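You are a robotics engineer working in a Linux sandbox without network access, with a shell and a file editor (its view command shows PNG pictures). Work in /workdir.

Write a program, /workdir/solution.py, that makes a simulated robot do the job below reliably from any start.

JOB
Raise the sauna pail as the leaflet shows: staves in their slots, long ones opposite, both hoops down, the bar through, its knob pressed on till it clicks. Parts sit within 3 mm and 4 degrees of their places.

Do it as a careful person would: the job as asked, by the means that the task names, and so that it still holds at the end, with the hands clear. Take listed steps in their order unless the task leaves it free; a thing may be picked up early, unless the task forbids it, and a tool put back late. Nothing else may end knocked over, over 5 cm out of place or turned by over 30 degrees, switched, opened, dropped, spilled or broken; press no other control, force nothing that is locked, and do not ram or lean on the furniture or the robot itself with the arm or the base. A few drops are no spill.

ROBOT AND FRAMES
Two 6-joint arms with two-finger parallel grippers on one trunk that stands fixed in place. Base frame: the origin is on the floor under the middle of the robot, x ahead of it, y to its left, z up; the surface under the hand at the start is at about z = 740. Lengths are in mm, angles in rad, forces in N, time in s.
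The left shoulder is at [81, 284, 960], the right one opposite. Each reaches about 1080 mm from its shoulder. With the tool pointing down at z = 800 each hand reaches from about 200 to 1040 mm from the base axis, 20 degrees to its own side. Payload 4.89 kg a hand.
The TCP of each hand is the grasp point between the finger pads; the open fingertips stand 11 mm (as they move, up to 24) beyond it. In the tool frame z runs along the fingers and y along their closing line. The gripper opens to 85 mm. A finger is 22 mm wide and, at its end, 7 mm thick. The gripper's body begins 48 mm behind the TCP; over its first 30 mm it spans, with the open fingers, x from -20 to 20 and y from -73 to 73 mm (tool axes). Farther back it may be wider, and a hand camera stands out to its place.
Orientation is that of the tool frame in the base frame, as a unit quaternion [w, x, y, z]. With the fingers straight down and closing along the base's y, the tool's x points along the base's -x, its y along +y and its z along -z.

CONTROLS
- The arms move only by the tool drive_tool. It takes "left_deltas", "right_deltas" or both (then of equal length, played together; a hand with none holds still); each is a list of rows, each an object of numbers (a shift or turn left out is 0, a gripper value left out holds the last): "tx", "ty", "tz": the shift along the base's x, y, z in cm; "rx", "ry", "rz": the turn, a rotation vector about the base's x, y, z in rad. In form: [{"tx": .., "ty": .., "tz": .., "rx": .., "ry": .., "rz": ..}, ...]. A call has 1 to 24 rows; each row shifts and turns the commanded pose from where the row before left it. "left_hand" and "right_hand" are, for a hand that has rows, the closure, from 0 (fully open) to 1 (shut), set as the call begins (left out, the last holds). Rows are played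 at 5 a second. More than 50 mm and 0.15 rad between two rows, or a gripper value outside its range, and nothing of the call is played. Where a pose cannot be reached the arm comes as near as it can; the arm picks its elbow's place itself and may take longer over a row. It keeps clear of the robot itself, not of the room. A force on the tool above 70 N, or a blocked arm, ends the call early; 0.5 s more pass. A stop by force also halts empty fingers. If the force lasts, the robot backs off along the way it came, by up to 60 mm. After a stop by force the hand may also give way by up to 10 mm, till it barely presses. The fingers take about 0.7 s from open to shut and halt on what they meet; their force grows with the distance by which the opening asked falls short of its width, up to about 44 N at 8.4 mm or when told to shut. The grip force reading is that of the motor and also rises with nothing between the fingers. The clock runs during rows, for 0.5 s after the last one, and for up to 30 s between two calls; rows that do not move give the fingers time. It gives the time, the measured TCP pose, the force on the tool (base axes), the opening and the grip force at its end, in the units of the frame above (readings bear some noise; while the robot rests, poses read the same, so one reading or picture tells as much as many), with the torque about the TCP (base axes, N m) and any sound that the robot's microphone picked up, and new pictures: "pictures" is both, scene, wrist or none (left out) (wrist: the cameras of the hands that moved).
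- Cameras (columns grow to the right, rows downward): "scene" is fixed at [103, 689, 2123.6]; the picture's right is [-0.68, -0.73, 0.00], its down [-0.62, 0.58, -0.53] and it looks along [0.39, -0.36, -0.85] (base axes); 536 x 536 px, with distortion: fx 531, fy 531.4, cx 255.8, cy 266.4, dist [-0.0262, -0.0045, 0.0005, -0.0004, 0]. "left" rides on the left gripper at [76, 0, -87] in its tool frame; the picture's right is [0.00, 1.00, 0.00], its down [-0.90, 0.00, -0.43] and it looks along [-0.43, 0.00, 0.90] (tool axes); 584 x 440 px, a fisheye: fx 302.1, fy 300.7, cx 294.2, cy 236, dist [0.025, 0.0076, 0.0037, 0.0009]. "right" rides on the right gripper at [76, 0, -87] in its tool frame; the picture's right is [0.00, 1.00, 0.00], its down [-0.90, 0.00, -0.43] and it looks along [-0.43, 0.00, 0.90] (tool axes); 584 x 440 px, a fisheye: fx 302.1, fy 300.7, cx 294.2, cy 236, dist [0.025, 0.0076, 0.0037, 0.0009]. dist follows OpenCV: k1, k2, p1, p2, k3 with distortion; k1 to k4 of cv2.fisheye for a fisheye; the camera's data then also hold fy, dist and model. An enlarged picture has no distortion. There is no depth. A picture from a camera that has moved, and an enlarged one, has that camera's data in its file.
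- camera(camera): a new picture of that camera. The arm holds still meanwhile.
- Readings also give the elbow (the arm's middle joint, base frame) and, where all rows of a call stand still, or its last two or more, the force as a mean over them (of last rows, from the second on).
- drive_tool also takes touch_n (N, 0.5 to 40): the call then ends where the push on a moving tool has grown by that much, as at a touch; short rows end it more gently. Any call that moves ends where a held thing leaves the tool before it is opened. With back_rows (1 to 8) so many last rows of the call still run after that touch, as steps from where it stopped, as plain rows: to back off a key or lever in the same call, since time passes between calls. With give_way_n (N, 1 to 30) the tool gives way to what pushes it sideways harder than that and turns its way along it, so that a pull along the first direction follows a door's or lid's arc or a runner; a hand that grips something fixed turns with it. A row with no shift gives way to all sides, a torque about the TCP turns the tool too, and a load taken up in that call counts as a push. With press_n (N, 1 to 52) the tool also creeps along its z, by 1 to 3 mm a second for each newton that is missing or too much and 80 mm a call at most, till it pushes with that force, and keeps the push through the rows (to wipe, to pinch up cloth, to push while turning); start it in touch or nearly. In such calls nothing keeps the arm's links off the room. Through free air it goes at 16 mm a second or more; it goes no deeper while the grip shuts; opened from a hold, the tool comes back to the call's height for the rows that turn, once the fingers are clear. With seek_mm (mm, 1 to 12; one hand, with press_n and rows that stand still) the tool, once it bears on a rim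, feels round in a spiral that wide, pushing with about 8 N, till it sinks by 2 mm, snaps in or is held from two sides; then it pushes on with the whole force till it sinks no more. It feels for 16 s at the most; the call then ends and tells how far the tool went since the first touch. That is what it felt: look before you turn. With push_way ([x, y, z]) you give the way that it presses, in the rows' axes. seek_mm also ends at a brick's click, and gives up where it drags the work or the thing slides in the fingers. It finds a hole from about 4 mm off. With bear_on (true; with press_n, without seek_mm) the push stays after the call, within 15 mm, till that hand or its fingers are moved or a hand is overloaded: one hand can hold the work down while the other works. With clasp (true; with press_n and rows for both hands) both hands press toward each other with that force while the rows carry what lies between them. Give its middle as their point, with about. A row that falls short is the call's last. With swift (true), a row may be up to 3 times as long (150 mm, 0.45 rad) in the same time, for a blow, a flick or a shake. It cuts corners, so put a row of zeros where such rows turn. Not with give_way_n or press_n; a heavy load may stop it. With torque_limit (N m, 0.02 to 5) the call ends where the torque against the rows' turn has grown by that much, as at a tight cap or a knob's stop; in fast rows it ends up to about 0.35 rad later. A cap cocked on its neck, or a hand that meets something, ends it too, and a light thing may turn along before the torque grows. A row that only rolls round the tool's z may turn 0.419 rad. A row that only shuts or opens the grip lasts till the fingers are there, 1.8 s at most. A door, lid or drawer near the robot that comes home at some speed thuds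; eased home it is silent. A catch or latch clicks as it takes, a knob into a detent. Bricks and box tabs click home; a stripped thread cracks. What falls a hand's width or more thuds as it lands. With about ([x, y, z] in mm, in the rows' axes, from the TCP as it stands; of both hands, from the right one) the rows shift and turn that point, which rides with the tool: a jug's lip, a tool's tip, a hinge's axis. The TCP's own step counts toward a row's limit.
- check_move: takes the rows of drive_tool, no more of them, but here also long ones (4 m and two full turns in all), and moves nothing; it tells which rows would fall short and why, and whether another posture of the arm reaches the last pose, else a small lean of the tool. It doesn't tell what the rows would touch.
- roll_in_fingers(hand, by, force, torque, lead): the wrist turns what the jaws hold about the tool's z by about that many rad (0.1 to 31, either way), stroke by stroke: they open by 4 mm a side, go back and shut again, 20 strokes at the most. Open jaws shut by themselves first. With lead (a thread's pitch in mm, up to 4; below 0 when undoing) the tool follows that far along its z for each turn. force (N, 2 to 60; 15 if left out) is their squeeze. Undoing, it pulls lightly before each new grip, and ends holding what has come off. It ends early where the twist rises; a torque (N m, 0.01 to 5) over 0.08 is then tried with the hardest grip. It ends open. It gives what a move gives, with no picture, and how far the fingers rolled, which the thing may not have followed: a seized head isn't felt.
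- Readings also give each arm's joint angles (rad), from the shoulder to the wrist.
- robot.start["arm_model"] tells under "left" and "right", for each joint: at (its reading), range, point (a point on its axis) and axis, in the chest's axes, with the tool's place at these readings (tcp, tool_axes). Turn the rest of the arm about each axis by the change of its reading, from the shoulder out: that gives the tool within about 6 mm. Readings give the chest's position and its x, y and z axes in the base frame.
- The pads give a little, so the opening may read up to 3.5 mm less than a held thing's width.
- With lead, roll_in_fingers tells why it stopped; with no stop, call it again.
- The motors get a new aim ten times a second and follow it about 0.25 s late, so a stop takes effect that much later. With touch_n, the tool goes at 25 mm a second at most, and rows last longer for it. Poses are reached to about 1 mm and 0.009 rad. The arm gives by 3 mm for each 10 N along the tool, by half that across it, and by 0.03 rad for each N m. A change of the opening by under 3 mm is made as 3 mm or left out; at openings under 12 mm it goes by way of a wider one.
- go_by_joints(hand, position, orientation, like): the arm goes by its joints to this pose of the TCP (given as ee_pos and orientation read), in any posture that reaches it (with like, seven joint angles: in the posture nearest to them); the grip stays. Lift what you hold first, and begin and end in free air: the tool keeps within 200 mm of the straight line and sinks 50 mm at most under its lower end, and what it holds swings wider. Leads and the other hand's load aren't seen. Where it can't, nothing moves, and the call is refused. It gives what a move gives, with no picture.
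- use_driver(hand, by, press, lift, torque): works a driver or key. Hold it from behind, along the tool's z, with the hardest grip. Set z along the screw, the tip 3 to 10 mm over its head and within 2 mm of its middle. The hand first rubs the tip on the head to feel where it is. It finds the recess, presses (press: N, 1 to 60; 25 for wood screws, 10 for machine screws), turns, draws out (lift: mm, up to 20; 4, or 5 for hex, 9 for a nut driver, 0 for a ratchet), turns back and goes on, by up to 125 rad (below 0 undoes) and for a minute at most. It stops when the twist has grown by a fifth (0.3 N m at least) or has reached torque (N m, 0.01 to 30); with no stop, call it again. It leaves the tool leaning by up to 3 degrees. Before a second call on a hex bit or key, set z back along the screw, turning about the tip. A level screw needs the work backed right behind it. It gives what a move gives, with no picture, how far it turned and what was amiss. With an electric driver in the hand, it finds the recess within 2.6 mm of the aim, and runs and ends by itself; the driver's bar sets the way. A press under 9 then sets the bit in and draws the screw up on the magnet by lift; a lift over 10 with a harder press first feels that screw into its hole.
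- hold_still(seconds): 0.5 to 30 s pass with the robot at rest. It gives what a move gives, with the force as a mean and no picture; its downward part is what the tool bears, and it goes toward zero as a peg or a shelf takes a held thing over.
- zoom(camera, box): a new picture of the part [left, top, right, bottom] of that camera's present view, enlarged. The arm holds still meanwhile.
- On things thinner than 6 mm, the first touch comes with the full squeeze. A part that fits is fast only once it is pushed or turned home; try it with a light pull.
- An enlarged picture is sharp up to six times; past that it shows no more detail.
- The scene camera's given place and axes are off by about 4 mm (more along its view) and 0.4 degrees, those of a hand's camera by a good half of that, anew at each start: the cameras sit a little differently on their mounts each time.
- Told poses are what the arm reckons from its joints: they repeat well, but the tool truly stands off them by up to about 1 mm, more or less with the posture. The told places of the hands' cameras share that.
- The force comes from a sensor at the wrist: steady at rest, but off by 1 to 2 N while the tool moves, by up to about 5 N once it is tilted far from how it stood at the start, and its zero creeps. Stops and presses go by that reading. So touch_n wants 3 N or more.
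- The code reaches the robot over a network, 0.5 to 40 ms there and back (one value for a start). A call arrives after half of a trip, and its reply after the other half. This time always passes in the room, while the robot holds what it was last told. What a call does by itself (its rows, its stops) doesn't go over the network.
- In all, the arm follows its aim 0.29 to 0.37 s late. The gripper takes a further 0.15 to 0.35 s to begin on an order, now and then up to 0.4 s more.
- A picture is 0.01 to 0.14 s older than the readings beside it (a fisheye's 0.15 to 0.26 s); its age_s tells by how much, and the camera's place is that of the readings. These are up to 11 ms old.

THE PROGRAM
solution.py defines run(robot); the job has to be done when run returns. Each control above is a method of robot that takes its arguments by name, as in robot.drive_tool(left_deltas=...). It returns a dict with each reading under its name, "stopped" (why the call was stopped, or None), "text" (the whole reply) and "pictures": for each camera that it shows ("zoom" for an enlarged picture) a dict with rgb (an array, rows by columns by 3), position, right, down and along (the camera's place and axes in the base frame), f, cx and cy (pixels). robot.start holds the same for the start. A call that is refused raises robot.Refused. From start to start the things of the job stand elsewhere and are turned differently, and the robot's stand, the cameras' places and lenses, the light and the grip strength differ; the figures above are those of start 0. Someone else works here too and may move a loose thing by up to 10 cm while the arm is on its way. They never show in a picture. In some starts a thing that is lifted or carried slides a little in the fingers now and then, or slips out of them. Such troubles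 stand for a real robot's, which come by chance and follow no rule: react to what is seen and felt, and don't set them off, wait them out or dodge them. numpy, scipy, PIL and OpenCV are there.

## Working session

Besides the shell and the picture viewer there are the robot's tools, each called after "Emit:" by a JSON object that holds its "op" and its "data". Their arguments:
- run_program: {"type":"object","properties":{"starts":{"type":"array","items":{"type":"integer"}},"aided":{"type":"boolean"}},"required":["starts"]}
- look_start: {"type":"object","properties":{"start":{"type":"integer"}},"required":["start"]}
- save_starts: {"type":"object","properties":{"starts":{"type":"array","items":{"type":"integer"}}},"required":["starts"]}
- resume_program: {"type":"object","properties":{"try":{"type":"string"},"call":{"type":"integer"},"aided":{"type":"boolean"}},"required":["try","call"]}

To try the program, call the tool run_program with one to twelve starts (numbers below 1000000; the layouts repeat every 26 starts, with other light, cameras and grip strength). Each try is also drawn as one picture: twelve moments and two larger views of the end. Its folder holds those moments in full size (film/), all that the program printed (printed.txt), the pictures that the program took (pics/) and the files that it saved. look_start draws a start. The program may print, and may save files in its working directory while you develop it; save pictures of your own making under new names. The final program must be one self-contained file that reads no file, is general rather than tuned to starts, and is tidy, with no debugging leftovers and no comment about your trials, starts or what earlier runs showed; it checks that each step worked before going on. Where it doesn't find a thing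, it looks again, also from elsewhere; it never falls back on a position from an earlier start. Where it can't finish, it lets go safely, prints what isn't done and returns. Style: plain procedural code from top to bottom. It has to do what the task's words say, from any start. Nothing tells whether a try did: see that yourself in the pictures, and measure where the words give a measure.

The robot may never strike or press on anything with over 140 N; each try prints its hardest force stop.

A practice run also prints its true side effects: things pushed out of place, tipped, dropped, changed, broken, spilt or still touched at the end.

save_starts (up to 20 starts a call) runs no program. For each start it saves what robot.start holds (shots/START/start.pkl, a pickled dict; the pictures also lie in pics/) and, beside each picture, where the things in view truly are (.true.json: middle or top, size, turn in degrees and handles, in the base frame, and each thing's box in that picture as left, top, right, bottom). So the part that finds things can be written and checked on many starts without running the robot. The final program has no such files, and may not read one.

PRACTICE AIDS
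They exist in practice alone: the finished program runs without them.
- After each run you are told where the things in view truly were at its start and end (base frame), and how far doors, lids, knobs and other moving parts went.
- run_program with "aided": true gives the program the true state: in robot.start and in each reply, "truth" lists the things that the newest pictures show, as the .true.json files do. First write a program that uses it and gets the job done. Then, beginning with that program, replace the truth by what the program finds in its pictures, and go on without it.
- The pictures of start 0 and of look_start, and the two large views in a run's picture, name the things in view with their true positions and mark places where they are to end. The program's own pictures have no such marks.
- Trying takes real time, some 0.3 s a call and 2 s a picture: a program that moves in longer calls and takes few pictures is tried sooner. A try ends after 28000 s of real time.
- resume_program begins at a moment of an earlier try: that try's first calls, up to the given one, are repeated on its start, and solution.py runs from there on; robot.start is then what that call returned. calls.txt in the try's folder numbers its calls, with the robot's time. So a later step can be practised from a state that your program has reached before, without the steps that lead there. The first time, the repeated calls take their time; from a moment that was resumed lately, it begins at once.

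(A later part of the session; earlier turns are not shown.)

View /workdir/tmp/a.png

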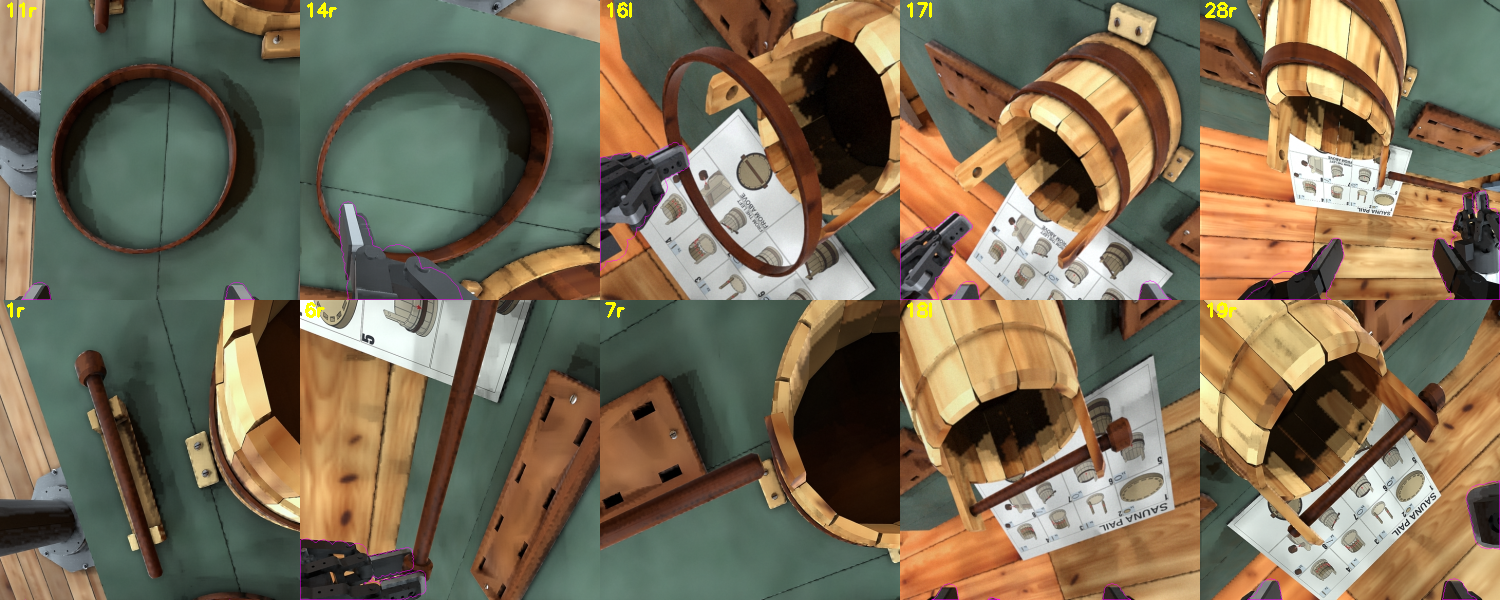

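```bash
cd /workdir && wc -l dev/p*.py && cat dev/build.sh && cat dev/p0_head.py dev/p_dev.py
```

```text
   106 dev/p0_head.py
   176 dev/p1_kin.py
   151 dev/p2_move.py
   116 dev/p3_cam.py
   127 dev/p4_fit.py
   368 dev/p5_find.py
   194 dev/p6_things.py
   251 dev/p7_plan.py
   456 dev/p8_stave.py
   483 dev/p9_rest.py
    16 dev/p_dev.py
  2444 total
#!/bin/bash
# build.sh [main part]  -> development solution.py
cd /workdir/dev
cat p0_head.py p_dev.py p1_kin.py p2_move.py p3_cam.py p4_fit.py p5_find.py p6_things.py p7_plan.py p8_stave.py $(ls p9_rest.py 2>/dev/null) ${1:-p10_run.py} > ../solution.py
python3 -m py_compile ../solution.py
"""Raise the sauna pail: staves into the base, both hoops down, the bar through, the knob on.

Lengths are in mm, angles in rad. Poses are 4 x 4 matrices in the robot's base frame.
"""
import itertools

import cv2
import numpy as np
from scipy.spatial import ConvexHull
from scipy.spatial.transform import Rotation

cv2.setNumThreads(1)

EX, EY, EZ = np.eye(3)
HANDS = ("left", "right")
SIDE = {"left": 1.0, "right": -1.0}
OTHER = {"left": "right", "right": "left"}

# ---------------------------------------------------------------- sizes of the parts
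TABLE = 740.0
BASE_HEIGHT, BASE_RADIUS = 24.0, 98.0
SLOTS, SLOT_RADIUS, SLOT_LENGTH, SLOT_WIDTH = 16, 84.0, 20.6, 8.6
PITCH = 2 * np.pi / SLOTS
# A stave's frame lies in its shoulder: x points out of the pail and z up the stave.
TENON, STEP, TOP = 14.0, 73.0, {"short": 109.0, "long": 179.0}
LOWER_RADIUS, UPPER_RADIUS, HOLE_HEIGHT, HOLE_RADIUS = 91.0, 88.0, 153.5, 7.5
LONG_SLOTS = (4, 12)
# A hoop's frame lies in the middle of its foot. Sizes are inner radius, outer radius and height.
HOOP_SIZES = {"wide": (91.8, 95.8, 25.0), "narrow": (88.6, 92.5, 15.0)}
HOOP_SEATS = {"wide": 0.0, "narrow": STEP}
# The bar's frame lies under its head and z points to its tip; the knob's lies in its mouth and z points inward.
BAR_RADIUS, BAR_LENGTH, HEAD_RADIUS, HEAD_LENGTH = 6.0, 188.0, 12.0, 18.0
KNOB_RADIUS, KNOB_LENGTH, MOUTH_RADIUS = 13.0, 20.0, 7.5
NAMES = {"wide": "wide hoop", "narrow": "narrow hoop", "bar": "bar", "knob": "knob"}

# What the program knows at present, filled in as it goes.
arms = {}
world = {}


# ---------------------------------------------------------------- geometry
def unit(v):
    v = np.asarray(v, float)
    return v / (np.linalg.norm(v, axis=-1, keepdims=True) + 1e-12)


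def heading(angle):
    return np.stack([np.cos(angle), np.sin(angle), np.zeros_like(angle)], -1)


def pose_of(p, R=None):
    p = np.asarray(p, float)
    R = np.eye(3) if R is None else R
    T = np.zeros(np.broadcast_shapes(p.shape[:-1], R.shape[:-2]) + (4, 4))
    T[..., :3, :3], T[..., :3, 3], T[..., 3, 3] = R, p, 1
    return T


def axes_from(z, y):
    """The rotation with this z axis whose y axis is nearest to y."""
    z, y = np.broadcast_arrays(unit(z), np.asarray(y, float))
    y = unit(y - z * (y * z).sum(-1, keepdims=True))
    return np.stack([np.cross(y, z), y, z], -1)


def rotation(vector):
    vector = np.asarray(vector, float)
    return Rotation.from_rotvec(vector.reshape(-1, 3)).as_matrix().reshape(vector.shape[:-1] + (3, 3))


def turn_between(A, B):
    """Rotation vector, in base axes, that takes pose A to pose B."""
    R = B[..., :3, :3] @ np.swapaxes(A[..., :3, :3], -1, -2)
    return Rotation.from_matrix(R.reshape(-1, 3, 3)).as_rotvec().reshape(R.shape[:-2] + (3,))


def turned(vector, about=(0, 0, 0)):
    R = rotation(vector)
    return pose_of(np.asarray(about, float) - R @ np.asarray(about, float), R)


def shift(x=0.0, y=0.0, z=0.0):
    return pose_of(np.stack(np.broadcast_arrays(x, y, z), -1))


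def invert(T):
    R = np.swapaxes(T[..., :3, :3], -1, -2)
    return pose_of(-(R @ T[..., :3, 3:])[..., 0], R)


def apply(T, points):
    points = np.asarray(points, float)
    if points.ndim == 1:
        return T[..., :3, :3] @ points + T[..., :3, 3]
    return points @ np.swapaxes(T[..., :3, :3], -1, -2) + T[..., None, :3, 3]


def length(v):
    return np.linalg.norm(v, axis=-1)


def grid(*values):
    """All combinations of the values, one flat array for each argument."""
    return [a.ravel() for a in np.meshgrid(*[np.asarray(v, float) for v in values], indexing="ij")]


import pickle, time, os
np.set_printoptions(precision=2, suppress=True, linewidth=220)
LOG = open("log.txt", "w"); T0 = time.time(); NV = [0]
def trace(*a):
    print("[%6.1f|%4.0f|%4.0f]" % (world.get("clock", 0), time.time() - T0, time.process_time()), *a, file=LOG, flush=True)
def trace_reply(reply, paths, ends, options):
    world["calls"] = world.get("calls", 0) + 1
    extra = [l for l in reply["text"].split("\n") if not l.startswith(("left_", "right_", "chest", "clock", "stops so far")) and "allow a turn" not in l]
    if extra and not (len(extra) == 1 and "changed by as much" in extra[0]): trace("   TEXT", [e[:260] for e in extra], {k: v for k, v in options.items()})
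def trace_view(view):
    NV[0] += 1; view["n"] = NV[0]; world["calls"] = world.get("calls", 0) + 1
    v = dict(view); v["rgb"] = cv2.imencode(".png", view["rgb"])[1]; v["arms at"] = cv2.imencode(".png", view["arms at"])[1]; v["held"] = {h: arms[h]["held"] for h in HANDS}
    v["arms"] = {h: {k: arms[h][k] for k in ("pose", "width", "q")} for h in HANDS}
    pickle.dump(v, open("views_%03d.pkl" % NV[0], "wb"))
def snapshot():
    pickle.dump((world, {h: {k: v for k, v in arms[h].items()} for h in HANDS}, NV[0]), open("state_%04d.pkl" % world["calls"], "wb"))
```

```bash
cd /workdir && cat dev/p2_move.py
```

```text
# ---------------------------------------------------------------- moving
def read(reply):
    for hand in HANDS:
        w, x, y, z = reply[hand + "_orientation"]
        arms[hand].update(pose=pose_of(reply[hand + "_ee_pos"], Rotation.from_quat([x, y, z, w]).as_matrix()),
                          q=np.delete(reply[hand + "_joint angles"], 2), width=reply[hand + "_width"],
                          force=np.array(reply[hand + "_ft_force"]), moment=np.array(reply[hand + "_moment"]))
    world["heard"] += "".join(line for line in reply.get("text", "").splitlines() if line.startswith("heard"))
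    world["clock"] = reply["clock"]  #DEV
    return reply


def drive(robot, paths, widths=None, still=0, **options):
    """Plays a list of tool poses for each hand, then rows at rest. Returns the last reply."""
    count = max(len(path) for path in paths.values()) + still
    rows, ends = {}, {}
    for hand, path in paths.items():
        poses = np.array([arms[hand]["aim"]] + list(path))
        steps = np.zeros((count, 6))
        if len(path):
            steps[:len(path)] = np.hstack([np.diff(poses[:, :3, 3], axis=0) / 10, turn_between(poses[:-1], poses[1:])])
        rows[hand] = [dict(zip(("tx", "ty", "tz", "rx", "ry", "rz"), map(float, step))) for step in steps]
        ends[hand] = poses[-1]
    for hand, width in (widths or {}).items():
        options[hand + "_hand"] = float(np.clip(1 - width / OPEN, 0, 1))
    for first in range(0, count, 24):
        reply = read(robot.drive_tool(**{hand + "_deltas": rows[hand][first:first + 24] for hand in paths}, **options))
        trace_reply(reply, paths, ends, options)  #DEV
        if reply["stopped"]:
            break
    for hand in paths:
        arm = arms[hand]
        give = 5 + 0.6 * length(arm["force"])
        astray = length((arm["pose"] - ends[hand])[:3, 3]) > give or length(turn_between(arm["pose"], ends[hand])) > 0.1
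        arm["aim"] = arm["pose"] if reply["stopped"] or astray or "press_n" in options else ends[hand]
    return reply


def straight(start, end, step=30.0):
    way, turn = (end - start)[:3, 3], turn_between(start, end)
    count = int(np.ceil(max(length(way) / step, length(turn) / min(0.14, step / 100), 1)))
    t = np.arange(1, count + 1)[:, None] / count
    return pose_of(start[:3, 3] + t * way, rotation(t * turn) @ start[:3, :3])


def go(robot, hand, *poses, step=30.0, width=None, **options):
    """Moves the tool along straight lines through the poses."""
    corners = [arms[hand]["aim"]] + list(poses)
    path = np.concatenate([straight(a, b, step) for a, b in zip(corners, corners[1:])])
    return drive(robot, {hand: path}, None if width is None else {hand: width}, **options)


def set_width(robot, hand, width):
    drive(robot, {hand: []}, {hand: width}, still=1)
    return arms[hand]["width"]


def along_route(route, t):
    """Postures at the fractions t of a route through the postures given."""
    route = np.array(route)
    way = np.append(0, np.cumsum(length(np.diff(route, axis=0) * [2.5, 2.5, 1.5, 1, 1, 1]) + 1e-6))
    return np.stack([np.interp(t * way[-1], way, joint) for joint in route.T], -1), way[-1]


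def rest_pose(hand):
    return pose_of([540, 480 * SIDE[hand] + 0.4 * world["base"][1, 3], 1040], axes_from(-EZ, EY))


def find_route(hand, goal, boxes, mind_other=True):
    """Postures that lead clear of everything from where the hand is to the posture goal."""
    start = posture(hand)

    def gaps(q):
        gap = room_gap(hand, q, boxes)
        return np.minimum(gap, arm_gap(hand, q) - 25) if mind_other else gap

    def raised(q):
        T = forward(hand, q)[0][0]
        ways = [T @ shift(z=-50), shift(z=60) @ T, shift(-40, 0, 140) @ T, shift(-90, 80 * SIDE[hand], 100) @ T]
        return [[]] + [[a] for a in inverse(hand, np.array(ways)) if within_limits(a) and np.abs(a - q).max() < 1]

    middle = (start + goal) / 2
    rest = np.append(inverse(hand, rest_pose(hand))[0, :5], middle[5])
    middles = [[], [middle + [0, -0.2, 0, -0.2, 0, 0]], [middle + [0, -0.45, 0.1, -0.35, 0, 0]], [rest]]
    routes = [[start] + a + b + c + [goal] for a in raised(start) for b in middles for c in raised(goal)]
    at_ends = gaps(np.array([start, goal]))
    routes.sort(key=lambda route: along_route(route, 0.0)[1])
    for (most, rise), route in itertools.product(((15, 40), (10, 4)), routes):
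        way = along_route(route, 0.0)[1]
        t = np.linspace(0, 1, int(way / 0.07) + 3)
        wanted = np.minimum(most, np.minimum(at_ends[0] + rise * way * t, at_ends[1] + rise * way * (1 - t)) - 1)
        q = along_route(route, t)[0]
        if all((gaps(q[k::4]) >= wanted[k::4]).all() for k in (2, 0, 1, 3) if len(q) > k):
            return route
    return None


def route_rows(routes):
    """The routes as postures, one for each row, easing in and out."""
    for count in itertools.count(1):
        t = np.linspace(0, 1, count + 1)
        t = 0.5 * t + 0.25 * (1 - np.cos(np.pi * t))
        postures = {hand: along_route(route, t)[0] for hand, route in routes.items()}
        pace = 0.0
        for hand, q in postures.items():
            T = forward(hand, q)[0]
            step, turn = (65, 0.22) if len(arms[hand]["load"]) else (100, 0.33)
            pace = max(pace, length(np.diff(T[:, :3, 3], axis=0)).max() / step, np.abs(np.diff(q, axis=0)).max() / turn,
                       length(turn_between(T[:-1], T[1:])).max() / turn)
        if pace < 1:
            return postures


def follow(robot, routes, goals, widths, still):
    paths = {hand: list(forward(hand, q[1:-1])[0]) + [goals[hand]] if len(q) > 2 else [goals[hand]]
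             for hand, q in route_rows(routes).items()}
    widths = {hand: width for hand, width in widths.items() if hand in paths}
    reply = drive(robot, paths, widths, still=still, swift=True)
    return not reply["stopped"] and all(length((arms[hand]["pose"] - goals[hand])[:3, 3]) < 6 for hand in paths)


def travel(robot, goals, widths=None, still=1, boxes=None):
    """Takes one hand or both through free air to tool poses. Tells whether they got there."""
    widths, boxes = widths or {}, obstacles() if boxes is None else boxes
    ends = {hand: inverse(hand, T)[0] for hand, T in goals.items()}
    if len(goals) == 2:
        routes = {hand: find_route(hand, ends[hand], boxes, mind_other=False) for hand in HANDS}
        if all(routes.values()):
            q = route_rows(routes)
            gaps = arm_gap("left", q["left"], q["right"])
            if gaps.min() > min(45, gaps[0] - 2, gaps[-1] - 2):
                return follow(robot, routes, goals, widths, still)
        for hand in HANDS:
            route = find_route(hand, ends[hand], boxes)
            if route and arm_gap(hand, ends[hand])[0] > 25:
                rest = {OTHER[hand]: goals[OTHER[hand]]}
                return follow(robot, {hand: route}, goals, widths, 0) and travel(robot, rest, widths, still, boxes)
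    for hand in goals:
        other = OTHER[hand]
        route = find_route(hand, ends[hand], boxes) if arm_gap(hand, ends[hand])[0] > 15 else None
        if route is None and not arms[other]["engaged"]:
            aside = find_route(other, inverse(other, rest_pose(other))[0], boxes)
            if aside:
                follow(robot, {other: aside}, {other: rest_pose(other)}, {}, 0)
            route = find_route(hand, ends[hand], boxes)
        if route is None or not follow(robot, {hand: route}, goals, widths, still):
            trace("travel failed", hand, route is None, goals[hand][:3, 3], ends[hand], world["calls"]); world["goals"] = goals; snapshot()  #DEV
            return False
    return True
```

```bash
cd /workdir && cat dev/p8_stave.py
```

```text
# ---------------------------------------------------------------- looking
class Trouble(Exception):
    """A step didn't go as planned."""


def move(robot, goals, widths=None, still=1):
    if any(T is None for T in goals.values()) or not travel(robot, goals, widths, still):
        raise Trouble("the arms found no way")


def calibrate(robot, hand):
    """Learns from views of the slots how the hand's camera sits, and where the base is for this arm."""
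    centre, side, views = world["base"][:3, 3], SIDE[hand], []
    q = inverse(hand, pose_of(centre + [-60, 60 * side, 150], axes_from(-EZ, EY)))[0]
    for roll, eye in ((-2.3, (0, 0, 260)), (-0.8, (-170, 0, 230)), (-0.8, (0, 0, 260)), (0.8, (0, 0, 260)),
                      (0.8, (-30, 170 * side, 230)), (2.3, (0, 0, 260))):
        T = look_pose(hand, centre, centre + eye, start=np.append(q[:5], roll))
        if T is not None and travel(robot, {hand: T}, still=2):
            views.append(take_view(robot, hand, around(centre, 102)))
    for _ in range(2):
        world["bases"][hand] = fit_mount(hand, views) if views else None
    if world["bases"][hand] is None:
        raise Trouble("the base's slots weren't seen clearly")


def survey(robot, twist=0.0):
    """Views of the whole bench, three of each of eight patches: a list of centres with their views."""
    patches = []
    for x, y in ((-90, -160), (190, -160), (190, 160), (-90, 160)):
        centres = {hand: world["base"][:3, 3] + [x, 320 * SIDE[hand] + y, -10] for hand in HANDS}
        views = {hand: [] for hand in HANDS}
        for way in heading(twist + np.pi * np.array([1, 1 / 3, -1 / 3])):
            move(robot, {hand: look_pose(hand, centre, centre + 140 * way + 400 * EZ) for hand, centre in centres.items()}, still=2)
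            for hand in HANDS:
                views[hand].append(take_view(robot, hand, around(centres[hand], 215)))
        patches += [(centres[hand], views[hand]) for hand in HANDS]
    return patches


def list_staves(patches):
    """Enters all the loose staves that a survey shows."""
    found = [stave for centre, views in patches for stave in
             find_staves(views, centre, 215, [view for other, more in patches if other is not centre for view in more])]
    world["staves"] = []
    for stave in sorted(found, key=lambda stave: -stave["grade"]):
        if not any(clash(other, stave) for other in world["staves"]):
            world["staves"].append(stave)
    trace("survey", len(world["staves"]), [(s["kind"][0], *stave_centre(s).round().tolist(), round(float(s["grade"]), 2)) for s in world["staves"]])  #DEV


def look_at(robot, hand, centre, radius, height=260.0):
    """Three views, from different sides, of what lies within the radius round centre."""
    back, views = unit((arms[hand]["root"] - centre) * [1, 1, 0]), []
    for angle in (1.9, 0.0, -1.9):
        eye = centre + 0.38 * height * rotation(angle * EZ) @ back + height * EZ
        T = look_pose(hand, centre, eye)
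        if T is not None and travel(robot, {hand: T}, {hand: OPEN}, still=2):
            views.append(take_view(robot, hand, around(centre, radius)))
    if len(views) < 2:
        raise Trouble("no place to look from")
    return views


def look_for_staves(robot, hand, centre, radius=125.0):
    """Brings the list of loose staves up to date round centre, and marks those just seen."""
    centre = np.append(centre[:2], TABLE + 15)
    views = look_at(robot, hand, centre, radius, max(260, 1.9 * radius))

    def shown(stave):
        return np.mean([in_picture(view, project(view, stave_core(stave))).mean() for view in views])

    seen = [stave for stave in find_staves(views, centre, radius) if shown(stave) > 0.8]
    kept = [stave for stave in world["staves"] if shown(stave) < 0.9 and not any(clash(other, stave) for other in seen)]
    world["staves"], world["fresh"] = seen + kept, seen
    trace("look", hand, centre[:2], "views", views[0]["n"], "left", len(world["staves"]), [(s["kind"][0], *stave_centre(s).round().tolist(), round(float(s["grade"]), 2)) for s in seen])  #DEV


# ---------------------------------------------------------------- holding
def hold(hand, kind, grip, width):
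    """Notes that the hand holds a thing whose pose in the tool frame is grip."""
    arms[hand]["held"] = {"kind": kind, "grip": grip, "width": width}
    arms[hand]["load"] = carried_balls(grip, load_balls(kind))


def load_balls(kind):
    if kind in HOOP_SIZES:
        return np.hstack([circle(93)[::4] + 10 * EZ, np.full((24, 1), 16)])
    if kind in STAVES:
        return np.stack(grid([0], [-9, 9], np.append(np.arange(-2, TOP[kind] - 8, 12), TOP[kind] - 8), [11]), -1)
    return np.stack(grid([0], [0], np.arange(-9, BAR_LENGTH, 12) if kind == "bar" else [10], [12]), -1)


def holds(hand):
    held = arms[hand]["held"]
    return held is not None and -4.5 < arms[hand]["width"] - held["width"] < 3.5


def forget_load(hand):
    arms[hand].update(held=None, load=np.zeros((0, 4)), engaged=False)


def between_pads(kind, grip, width):
    """The grip of a part once the pads have squared and centred it."""
    if kind in HOOP_SIZES:
        wall = apply(grip, unit(invert(grip)[:3, 3] * [1, 1, 0]) * np.mean(HOOP_SIZES[kind][:2]))
        return shift(y=-wall[1]) @ grip
    if kind not in STAVES:
        return shift(y=-grip[1, 3]) @ grip
    across = grip[:3, int(width > 25)]
    across = across * np.sign(across[1])
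    grip = turned(np.cross(across, EY) * np.arccos(min(1.0, across[1])) / (length(np.cross(across, EY)) + 1e-9)) @ grip
    return shift(y=-apply(grip, np.array([-1.5 * (width < 12.5), 0, 0]))[1]) @ grip


def held_pose(hand):
    return arms[hand]["pose"] @ arms[hand]["held"]["grip"]


def locate_held(robot, holder, judge):
    """Looks with both cameras how a part sits in the hand. Gives its pose as the judge's arm reckons."""
    held = arms[holder]["held"]
    kind, T, tool = held["kind"], held_pose(holder), arms[holder]["pose"]
    views = [take_view(robot, hand, surroundings(kind, T, 18)) for hand in (judge, OTHER[judge])]
    views[1]["told"] = pose_of((world["bases"][judge] - world["bases"][OTHER[judge]])[:3, 3]) @ views[1]["told"]
    flips = FLIPS if kind in STAVES else FLIPS[::2] if kind == "knob" else FLIPS[:1]
    sign, spread = (0.5, (6, 6, 6, 0.1, 0.1, 0.15)) if kind in STAVES else (0, (6, 6, 6, 0.03, 0.03, 0.001))

    def best_fit(starts, flips, reaches):
        middle = pose_of(middle_of(kind))
        starts = [start @ middle @ np.diag(signs + (1,)) @ invert(middle) for start in starts for signs in flips]
        return sorted((fit_model(PARTS[kind], start, views, reaches, sign, spread) for start in starts), key=lambda fit: -fit[1])

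    found, grade = best_fit([T], flips[:1] if held.get("sure") else flips, (5, 3, 1.8, 1.0))[0]
    if grade < 0.6:
        slips = [turned(angle * tool[:3, 1], tool[:3, 3]) @ T @ shift(z=way)
                 for angle, way in zip(*grid([0, -0.12, 0.12, -0.26, 0.26, -0.42, 0.42], [0, -9, 9, -20, 20]))]
        rough = best_fit(slips, flips[:1], (7, 4, 2.5))[:2]
        slipped = best_fit([start for start, _ in rough], flips, (4, 2.5, 1.8, 1.0))[0]
        if slipped[1] > grade + 0.06:
            found, grade = slipped
    d = invert(T) @ found; trace("held", holder, judge, "views", views[0]["n"], kind, round(grade, 2), d[:3, 3], np.degrees(turn_between(np.eye(4), d)), "w", arms[holder]["width"])  #DEV
    if grade < 0.4:
        raise Trouble("the part in the hand wasn't seen clearly")
    hold(holder, kind, invert(tool) @ found, held["width"])
    arms[holder]["held"]["sure"] = grade > 0.6
    return found


# ---------------------------------------------------------------- picking up and putting down
def reach_down(robot, hand, T, force=5.0):
    """Moves gently to T and stops at a touch. Gives the way that was left."""
    reply = go(robot, hand, T, step=5.0, touch_n=force)
    left = length((T - arms[hand]["pose"])[:3, 3]) if reply["stopped"] else 0.0
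    if reply["stopped"]: trace("   touched", hand, "left", round(left, 1), arms[hand]["force"])  #DEV
    return left


def trim(robot, hand, T, point, trimmed=np.eye(4), way=EZ):
    """Shifts the aim from trimmed @ T till a point of the tool is read in line, along way, with its place at T."""
    for _ in range(3):
        miss = apply(T, point) - apply(arms[hand]["pose"], point)
        miss -= way * (miss @ way)
        trace("      trim", miss, arms[hand]["force"])  #DEV
        if length(miss) < 0.6 or length(arms[hand]["force"]) > 4:
            break
        trimmed = pose_of(0.8 * miss) @ trimmed
        go(robot, hand, trimmed @ T, still=1)
    return trimmed


def back_off(robot, hand, back=35.0, up=55.0):
    T = arms[hand]["aim"] @ shift(z=-back)
    go(robot, hand, T, shift(z=up) @ T)


def take(robot, kind, S, plan, covers=()):
    """Shuts the fingers on the part that is at the pose S, after a last look at it."""
    hand, T = plan["hand"], plan["tool"]
    trace("pick", hand, kind, apply(S, middle_of(kind)), round(plan["cost"], 1), plan.get("info"), plan["opening"])  #DEV
    move(robot, {hand: approach(T)[0]}, {hand: plan["opening"]})
    go(robot, hand, approach(T)[1], still=1)
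    view, upright = take_view(robot, hand, surroundings(kind, S, 10)), np.abs(S[2, :3]) > 0.7
    spread = np.append(2 - 1.7 * upright, 0.001 + 0.02 * upright)
    found, grade = fit_model(PARTS[kind], S, [view], (4, 2.5, 1.5), int(kind in STAVES), spread, covers)
    drift = apply(found, middle_of(kind)) - apply(S, middle_of(kind))
    trace("   check view", view["n"], round(grade, 2), drift)  #DEV
    if grade < 0.4 or length(drift) > 5:
        raise Trouble("the part isn't where it was")
    S, T = pose_of(drift * [1, 1, 0]) @ S, pose_of(drift * [1, 1, 0]) @ T
    go(robot, hand, approach(T)[2])
    left = reach_down(robot, hand, T)
    if left > 4.5:
        raise Trouble("the fingers met something on their way down")
    if left:
        go(robot, hand, arms[hand]["aim"] @ shift(z=-2.0))
    set_width(robot, hand, 0)
    hold(hand, kind, between_pads(kind, invert(arms[hand]["pose"]) @ S, plan["width"]), plan["width"])
    trace("   shut", arms[hand]["width"], arms[hand]["force"])  #DEV


def pick_up(robot, kind, S, plan, covers=()):
    hand = plan["hand"]
    take(robot, kind, S, plan, covers)
    if holds(hand):
        go(robot, hand, shift(z=20) @ arms[hand]["aim"], step=7.0)
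        go(robot, hand, shift(z=55) @ arms[hand]["aim"], step=20.0)
    if not holds(hand):
        raise Trouble("the part didn't stay in the fingers")


def park(robot, hand):
    """Lays the held stave down out of the way."""
    held, T = arms[hand]["held"], parking_pose(hand)
    if T is None:
        raise Trouble("there is no free place for a stave")
    trace("park", hand, T[:3, 3])  #DEV
    move(robot, {hand: shift(z=70) @ T})
    go(robot, hand, shift(z=14) @ T)
    reach_down(robot, hand, shift(z=-4) @ T, 4.0)
    if holds(hand):
        world["staves"].append({"kind": held["kind"], "pose": T @ held["grip"], "grade": 0.7})
        world["parked"].append(stave_centre(world["staves"][-1]))
    else:
        raise Trouble("the stave slipped out")
    set_width(robot, hand, held["width"] + 16)
    forget_load(hand)
    back_off(robot, hand)


# ---------------------------------------------------------------- handing over and standing staves
def hand_over(robot, giver, slot):
    """Passes the stave to the other hand, unless a look at it shows that another grasp is needed."""
    taker = OTHER[giver]
    for grasp, width in next_grasps(giver, slot)[:4]:
        T = meeting_pose(giver, grasp, width)
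        if T is not None:
            break
    else:
        raise Trouble("the hands found no way to meet")
    planned = T @ arms[giver]["held"]["grip"] @ grasp
    trace("meet", giver, T[:3, 3], T[:3, 2], planned[:3, 2], "grasp", grasp[:3, 3], grasp[:3, 2], width)  #DEV
    move(robot, {giver: T, taker: planned @ shift(z=-60)}, {taker: width + 20}, still=2)
    S = locate_held(robot, giver, taker)
    options = [(S @ grasp, width) for grasp, width in next_grasps(giver, slot)[:12]]
    options = [(goal, opening) for goal, opening in options if opening == width and reaches(taker, goal, arms[taker]["aim"])[0]
               and length((goal - planned)[:3, 3]) < 25 and length(turn_between(goal, planned)) < 0.45]
    if not options:
        trace("   other grasp needed")  #DEV
        return
    goal = options[0][0]
    go(robot, taker, goal @ shift(z=-55), goal @ shift(z=-38))
    if reach_down(robot, taker, goal, 6.0) > 3 or not holds(giver):
        go(robot, taker, goal @ shift(z=-60))
        raise Trouble("the second hand didn't get round the stave")
    set_width(robot, taker, 0)
    kind = arms[giver]["held"]["kind"]
    hold(taker, kind, between_pads(kind, invert(arms[taker]["pose"]) @ S, width), width)
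    arms[taker]["held"]["sure"] = arms[giver]["held"]["sure"]
    trace("   taken", arms[taker]["width"], arms[taker]["force"], arms[giver]["force"])  #DEV
    loser = giver if holds(taker) else taker
    opening = (arms[giver]["held"]["width"] if loser == giver else width) + 20
    forget_load(loser)
    set_width(robot, loser, opening)
    go(robot, loser, arms[loser]["aim"] @ shift(z=-70))
    if loser == taker:
        raise Trouble("the second hand didn't get hold of the stave")


def ready_for(hand, slot):
    held = arms[hand]["held"]
    grasp = invert(held["grip"])
    return held["width"] < 12.5 and grasp[2, 3] > STEP + 15 and can_stand(hand, slot, grasp[None], -1.0)[0]


def stand_stave(robot, hand, slot):
    """Stands the held stave in the slot, unless a look at it shows that another grasp is needed."""
    kind, other = arms[hand]["held"]["kind"], OTHER[hand]
    high, low, over, home = way_in(hand, slot)
    poses = [S @ invert(arms[hand]["held"]["grip"]) for S in (high, low, home)]
    watching = watching_pose(other, apply(high, stave_middle(kind) - 10 * EZ), high[:3, 0], poses)
    move(robot, {hand: poses[0], other: watching}, {other: OPEN}, still=2)
    locate_held(robot, hand, hand)
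    if not ready_for(hand, slot):
        trace("   not ready after look")  #DEV
        return
    grasp = invert(arms[hand]["held"]["grip"])
    go(robot, hand, high @ grasp)
    if go(robot, hand, shift(z=25) @ low @ grasp, step=18.0)["stopped"] or reach_down(robot, hand, low @ grasp, 6.0):
        go(robot, hand, high @ grasp)
        raise Trouble("something lies beside the slot")
    for aside in ((0, 0), (0, 2), (0, -2), (-1.8, 0), (1.8, 0)):
        reach_down(robot, hand, over @ shift(*aside) @ grasp, 6.0)
        trimmed = trim(robot, hand, over @ shift(*aside) @ grasp, apply(invert(grasp), -TENON * EZ))
        lag = trimmed[:3, 3]  #DEV
        reach_down(robot, hand, trimmed @ home @ shift(*aside, -4) @ grasp, 7.0)
        at = invert(home) @ held_pose(hand)
        for force in (12.0, 18.0, 25.0):
            if 1.5 < at[2, 3] < TENON - 1.2:
                trace("      push", force, at[:3, 3], arms[hand]["force"] @ home[:3, :3])  #DEV
                reach_down(robot, hand, shift(z=-at[2, 3] - 1.5 - 0.2 * force) @ arms[hand]["aim"], force)
                at = invert(home) @ held_pose(hand)
        trace("   seat", slot, aside, "lag", lag, "at", at[:3, 3], "force", arms[hand]["force"] @ home[:3, :3], arms[hand]["width"])  #DEV
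        if not holds(hand):
            raise Trouble("the stave slipped out")
        if at[2, 3] < 4:
            break
        go(robot, hand, trimmed @ over @ shift(*aside) @ grasp, step=5.0)
    else:
        go(robot, hand, low @ grasp, high @ grasp, step=12.0)
        raise Trouble("the tenon didn't find its slot")
    go(robot, hand, shift(z=1.0) @ arms[hand]["aim"])
    forget_load(hand)
    set_width(robot, hand, 22)
    world["placed"][slot] = kind
    go(robot, hand, shift(z=35) @ arms[hand]["aim"], step=12.0)
    go(robot, hand, shift(z=60) @ arms[hand]["aim"])


def hinders(stave, slot):
    """Whether a loose stave lies on the base, or so near the slot that it can't be taken once that is filled."""
    core, place = stave_core(stave)[:, :2], (world["base"] @ slot_frame(slot))[:2, 3]
    return (length(core - world["base"][:2, 3]).min() < BASE_RADIUS + 2 or length(core - place).min() < 45
            or length(core.mean(0) - place) < 100)


def choose_stave(slot, kind):
    """The stave to pick next, for this slot or to get it out of the way, with the plan for it."""
    staves = world["staves"]
    wanted = [stave for stave in staves if hinders(stave, slot)] or [stave for stave in staves if stave["kind"] == kind]
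    fits = {hand: can_stand(hand, slot, top_grasps(kind)[0]).any() for hand in HANDS}
    options = [(np.inf, None, None)]
    for stave in staves:
        centre = stave_centre(stave)
        apart = min([length(stave_core(stave)[:, None] - stave_core(other)).min() for other in wanted], default=np.inf)
        parked = any(length(centre - place) < 15 for place in world["parked"])
        if (apart == 0 or apart < 35 and not parked) and not any(lies_on(other, stave) for other in staves):
            plan = plan_pick(stave, {hand: 4.0 * (not fits[OTHER[hand]]) for hand in HANDS}, scene_boxes(stave))
            cost = (plan["cost"] + min(length(centre - world["base"][:3, 3]), 280) / 40 + 10 * max(0, 0.62 - stave["grade"])
                    + (8 + apart / 5) * (apart > 0) - 2.5 * any(stave is other for other in world["fresh"])
                    + 3 * sum(length(centre - place) < 25 for place in world["failed"]))
            options.append((cost, stave, plan))
    return min(options, key=lambda option: option[0])[1:]


def fetch_stave(robot, slot, kind):
    """Picks up a stave for the slot, or one that is in the way."""
    world["fresh"] = []
    for _ in range(6):
        stave, plan = choose_stave(slot, kind)
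        if stave is None:
            world["surveys"] += 1
            list_staves(survey(robot, 0.7 * world["surveys"]))
            if choose_stave(slot, kind)[0] is None:
                break
        elif any(stave is other for other in world["fresh"]):
            world["doubts"] = [stave_centre(stave)]
            world["failed"].append(stave_centre(stave))
            covers = [(STAVES[other["kind"]], other["pose"]) for other in world["fresh"] if other is not stave]
            pick_up(robot, stave["kind"], stave["pose"], plan, covers)
            world["staves"] = [other for other in world["staves"] if other is not stave]
            world["doubts"] = []
            world["failed"].pop()
            return
        else:
            look_for_staves(robot, plan["hand"], stave_centre(stave), 125 + 20 * (stave["kind"] == "long"))
    raise Trouble("no %s stave was found that can be taken" % kind)


def recover(robot):
    """After trouble: opens hands that hold nothing sure, raises them and notes where a load may have fallen."""
    for hand in HANDS:
        drive(robot, {hand: []}, still=1)
        held = arms[hand]["held"]
        if held and not holds(hand):
            world["doubts"].append(arms[hand]["pose"][:3, 3])
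            forget_load(hand)
            set_width(robot, hand, max(arms[hand]["width"], held["width"]) + 12)
        if room_gap(hand, posture(hand), obstacles())[0] < 10 and not arms[hand]["engaged"]:
            back_off(robot, hand, 0 if arms[hand]["held"] else 25, 60)


def fill_slot(robot, slot, kind):
    """One move towards having a stave stand in the slot."""
    hand = next((hand for hand in HANDS if arms[hand]["held"]), None)
    if hand is None and world["doubts"]:
        place = world["doubts"].pop()
        look_for_staves(robot, "left" if place[1] > 0 else "right", place, 200.0)
    elif hand is None:
        fetch_stave(robot, slot, kind)
    elif not holds(hand):
        raise Trouble("the stave slipped out")
    elif arms[hand]["held"]["width"] > 12.5 and (arms[hand]["held"]["kind"] != kind or any(hinders(stave, slot) for stave in world["staves"])):
        park(robot, hand)
    elif arms[hand]["held"]["kind"] == kind and ready_for(hand, slot):
        stand_stave(robot, hand, slot)
    else:
        hand_over(robot, hand, slot)


def next_slot():
    """The slot to fill next, in the leaflet's order, and its kind of stave."""
    for kind, fronts in (("long", ([4], [12])), ("short", ([3, 2, 1, 0], [13, 14, 15, 0])), ("short", ([5, 6, 7, 8], [11, 10, 9, 8]))):
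        slots = [next((slot for slot in front if slot not in world["placed"]), None) for front in fronts]
        slots = [slot for slot in slots if slot is not None]
        if slots:
            return min(slots, key=lambda slot: (slot % 8 == 0, sum(hinders(stave, slot) for stave in world["staves"]))), kind


def raise_staves(robot):
    while len(world["placed"]) < SLOTS:
        slot, kind = next_slot()
        trace("=== slot", slot, kind, "calls", world["calls"])  #DEV
        snapshot()  #DEV
        world["troubles"] = 0
        for _ in range(60):
            try:
                fill_slot(robot, slot, kind)
            except Trouble as trouble:
                trace("TROUBLE", trouble)  #DEV
                world["troubles"] += 1
                if world["troubles"] > 8:
                    raise
                recover(robot)
            if slot in world["placed"]:
                break
        else:
            raise Trouble("a stave couldn't be stood in its slot")


def get_ready(robot):
    world.update(mount={}, bases={}, staves=[], fresh=[], failed=[], doubts=[], parked=[], troubles=0, placed={}, things={}, surveys=0, layer=130.0)
    for hand in HANDS:
        arms[hand] = {"lens": make_view(robot.start["pictures"][hand], hand), "held": None, "load": np.zeros((0, 4)), "engaged": False,
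                      "root": np.array(robot.start["arm_model"][hand]["point"][0]) + robot.start["chest position"]}
    read(robot.start)
    for hand in HANDS:
        arms[hand]["aim"] = arms[hand]["pose"]
    world["base"] = max((spot_base(arms[hand]["lens"]) for hand in HANDS), key=lambda found: found[0])[1]
    world["fixed"] = [box(pose_of(world["base"][:3, 3]), (180, -330, -20), (450, 330, 240))]
    for hand in HANDS:
        calibrate(robot, hand)
    world["base"] = pose_of(sum(world["bases"].values())[:3, 3] / 2, world["bases"]["left"][:3, :3])
    patches = survey(robot)
    views = [view for _, views in patches for view in views]
    find_fixed(views)
    list_staves(patches)
    for name in MODELS:
        grade, T = find_thing(name, views, world["base"][:3, 3] + 60 * EX, np.array([360, 680]))
        if grade > 0.5:
            world["things"][name] = T
    if "bar" in world["things"]:
        T = world["things"]["bar"]
        rest = pose_of(apply(T, 91 * EZ) * [1, 1, 0] + TABLE * EZ, axes_from(EZ, T[:3, 2]))
        world["fixed"] += [box(rest, (-17, -68, 0), (17, 68, 9))] + [box(rest, (-17, y - 9, 0), (17, y + 9, 24)) for y in (-58, 58)]
        world["staves"] = [stave for stave in world["staves"] if has_room(stave)]
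    world["layer"] = 45.0
```

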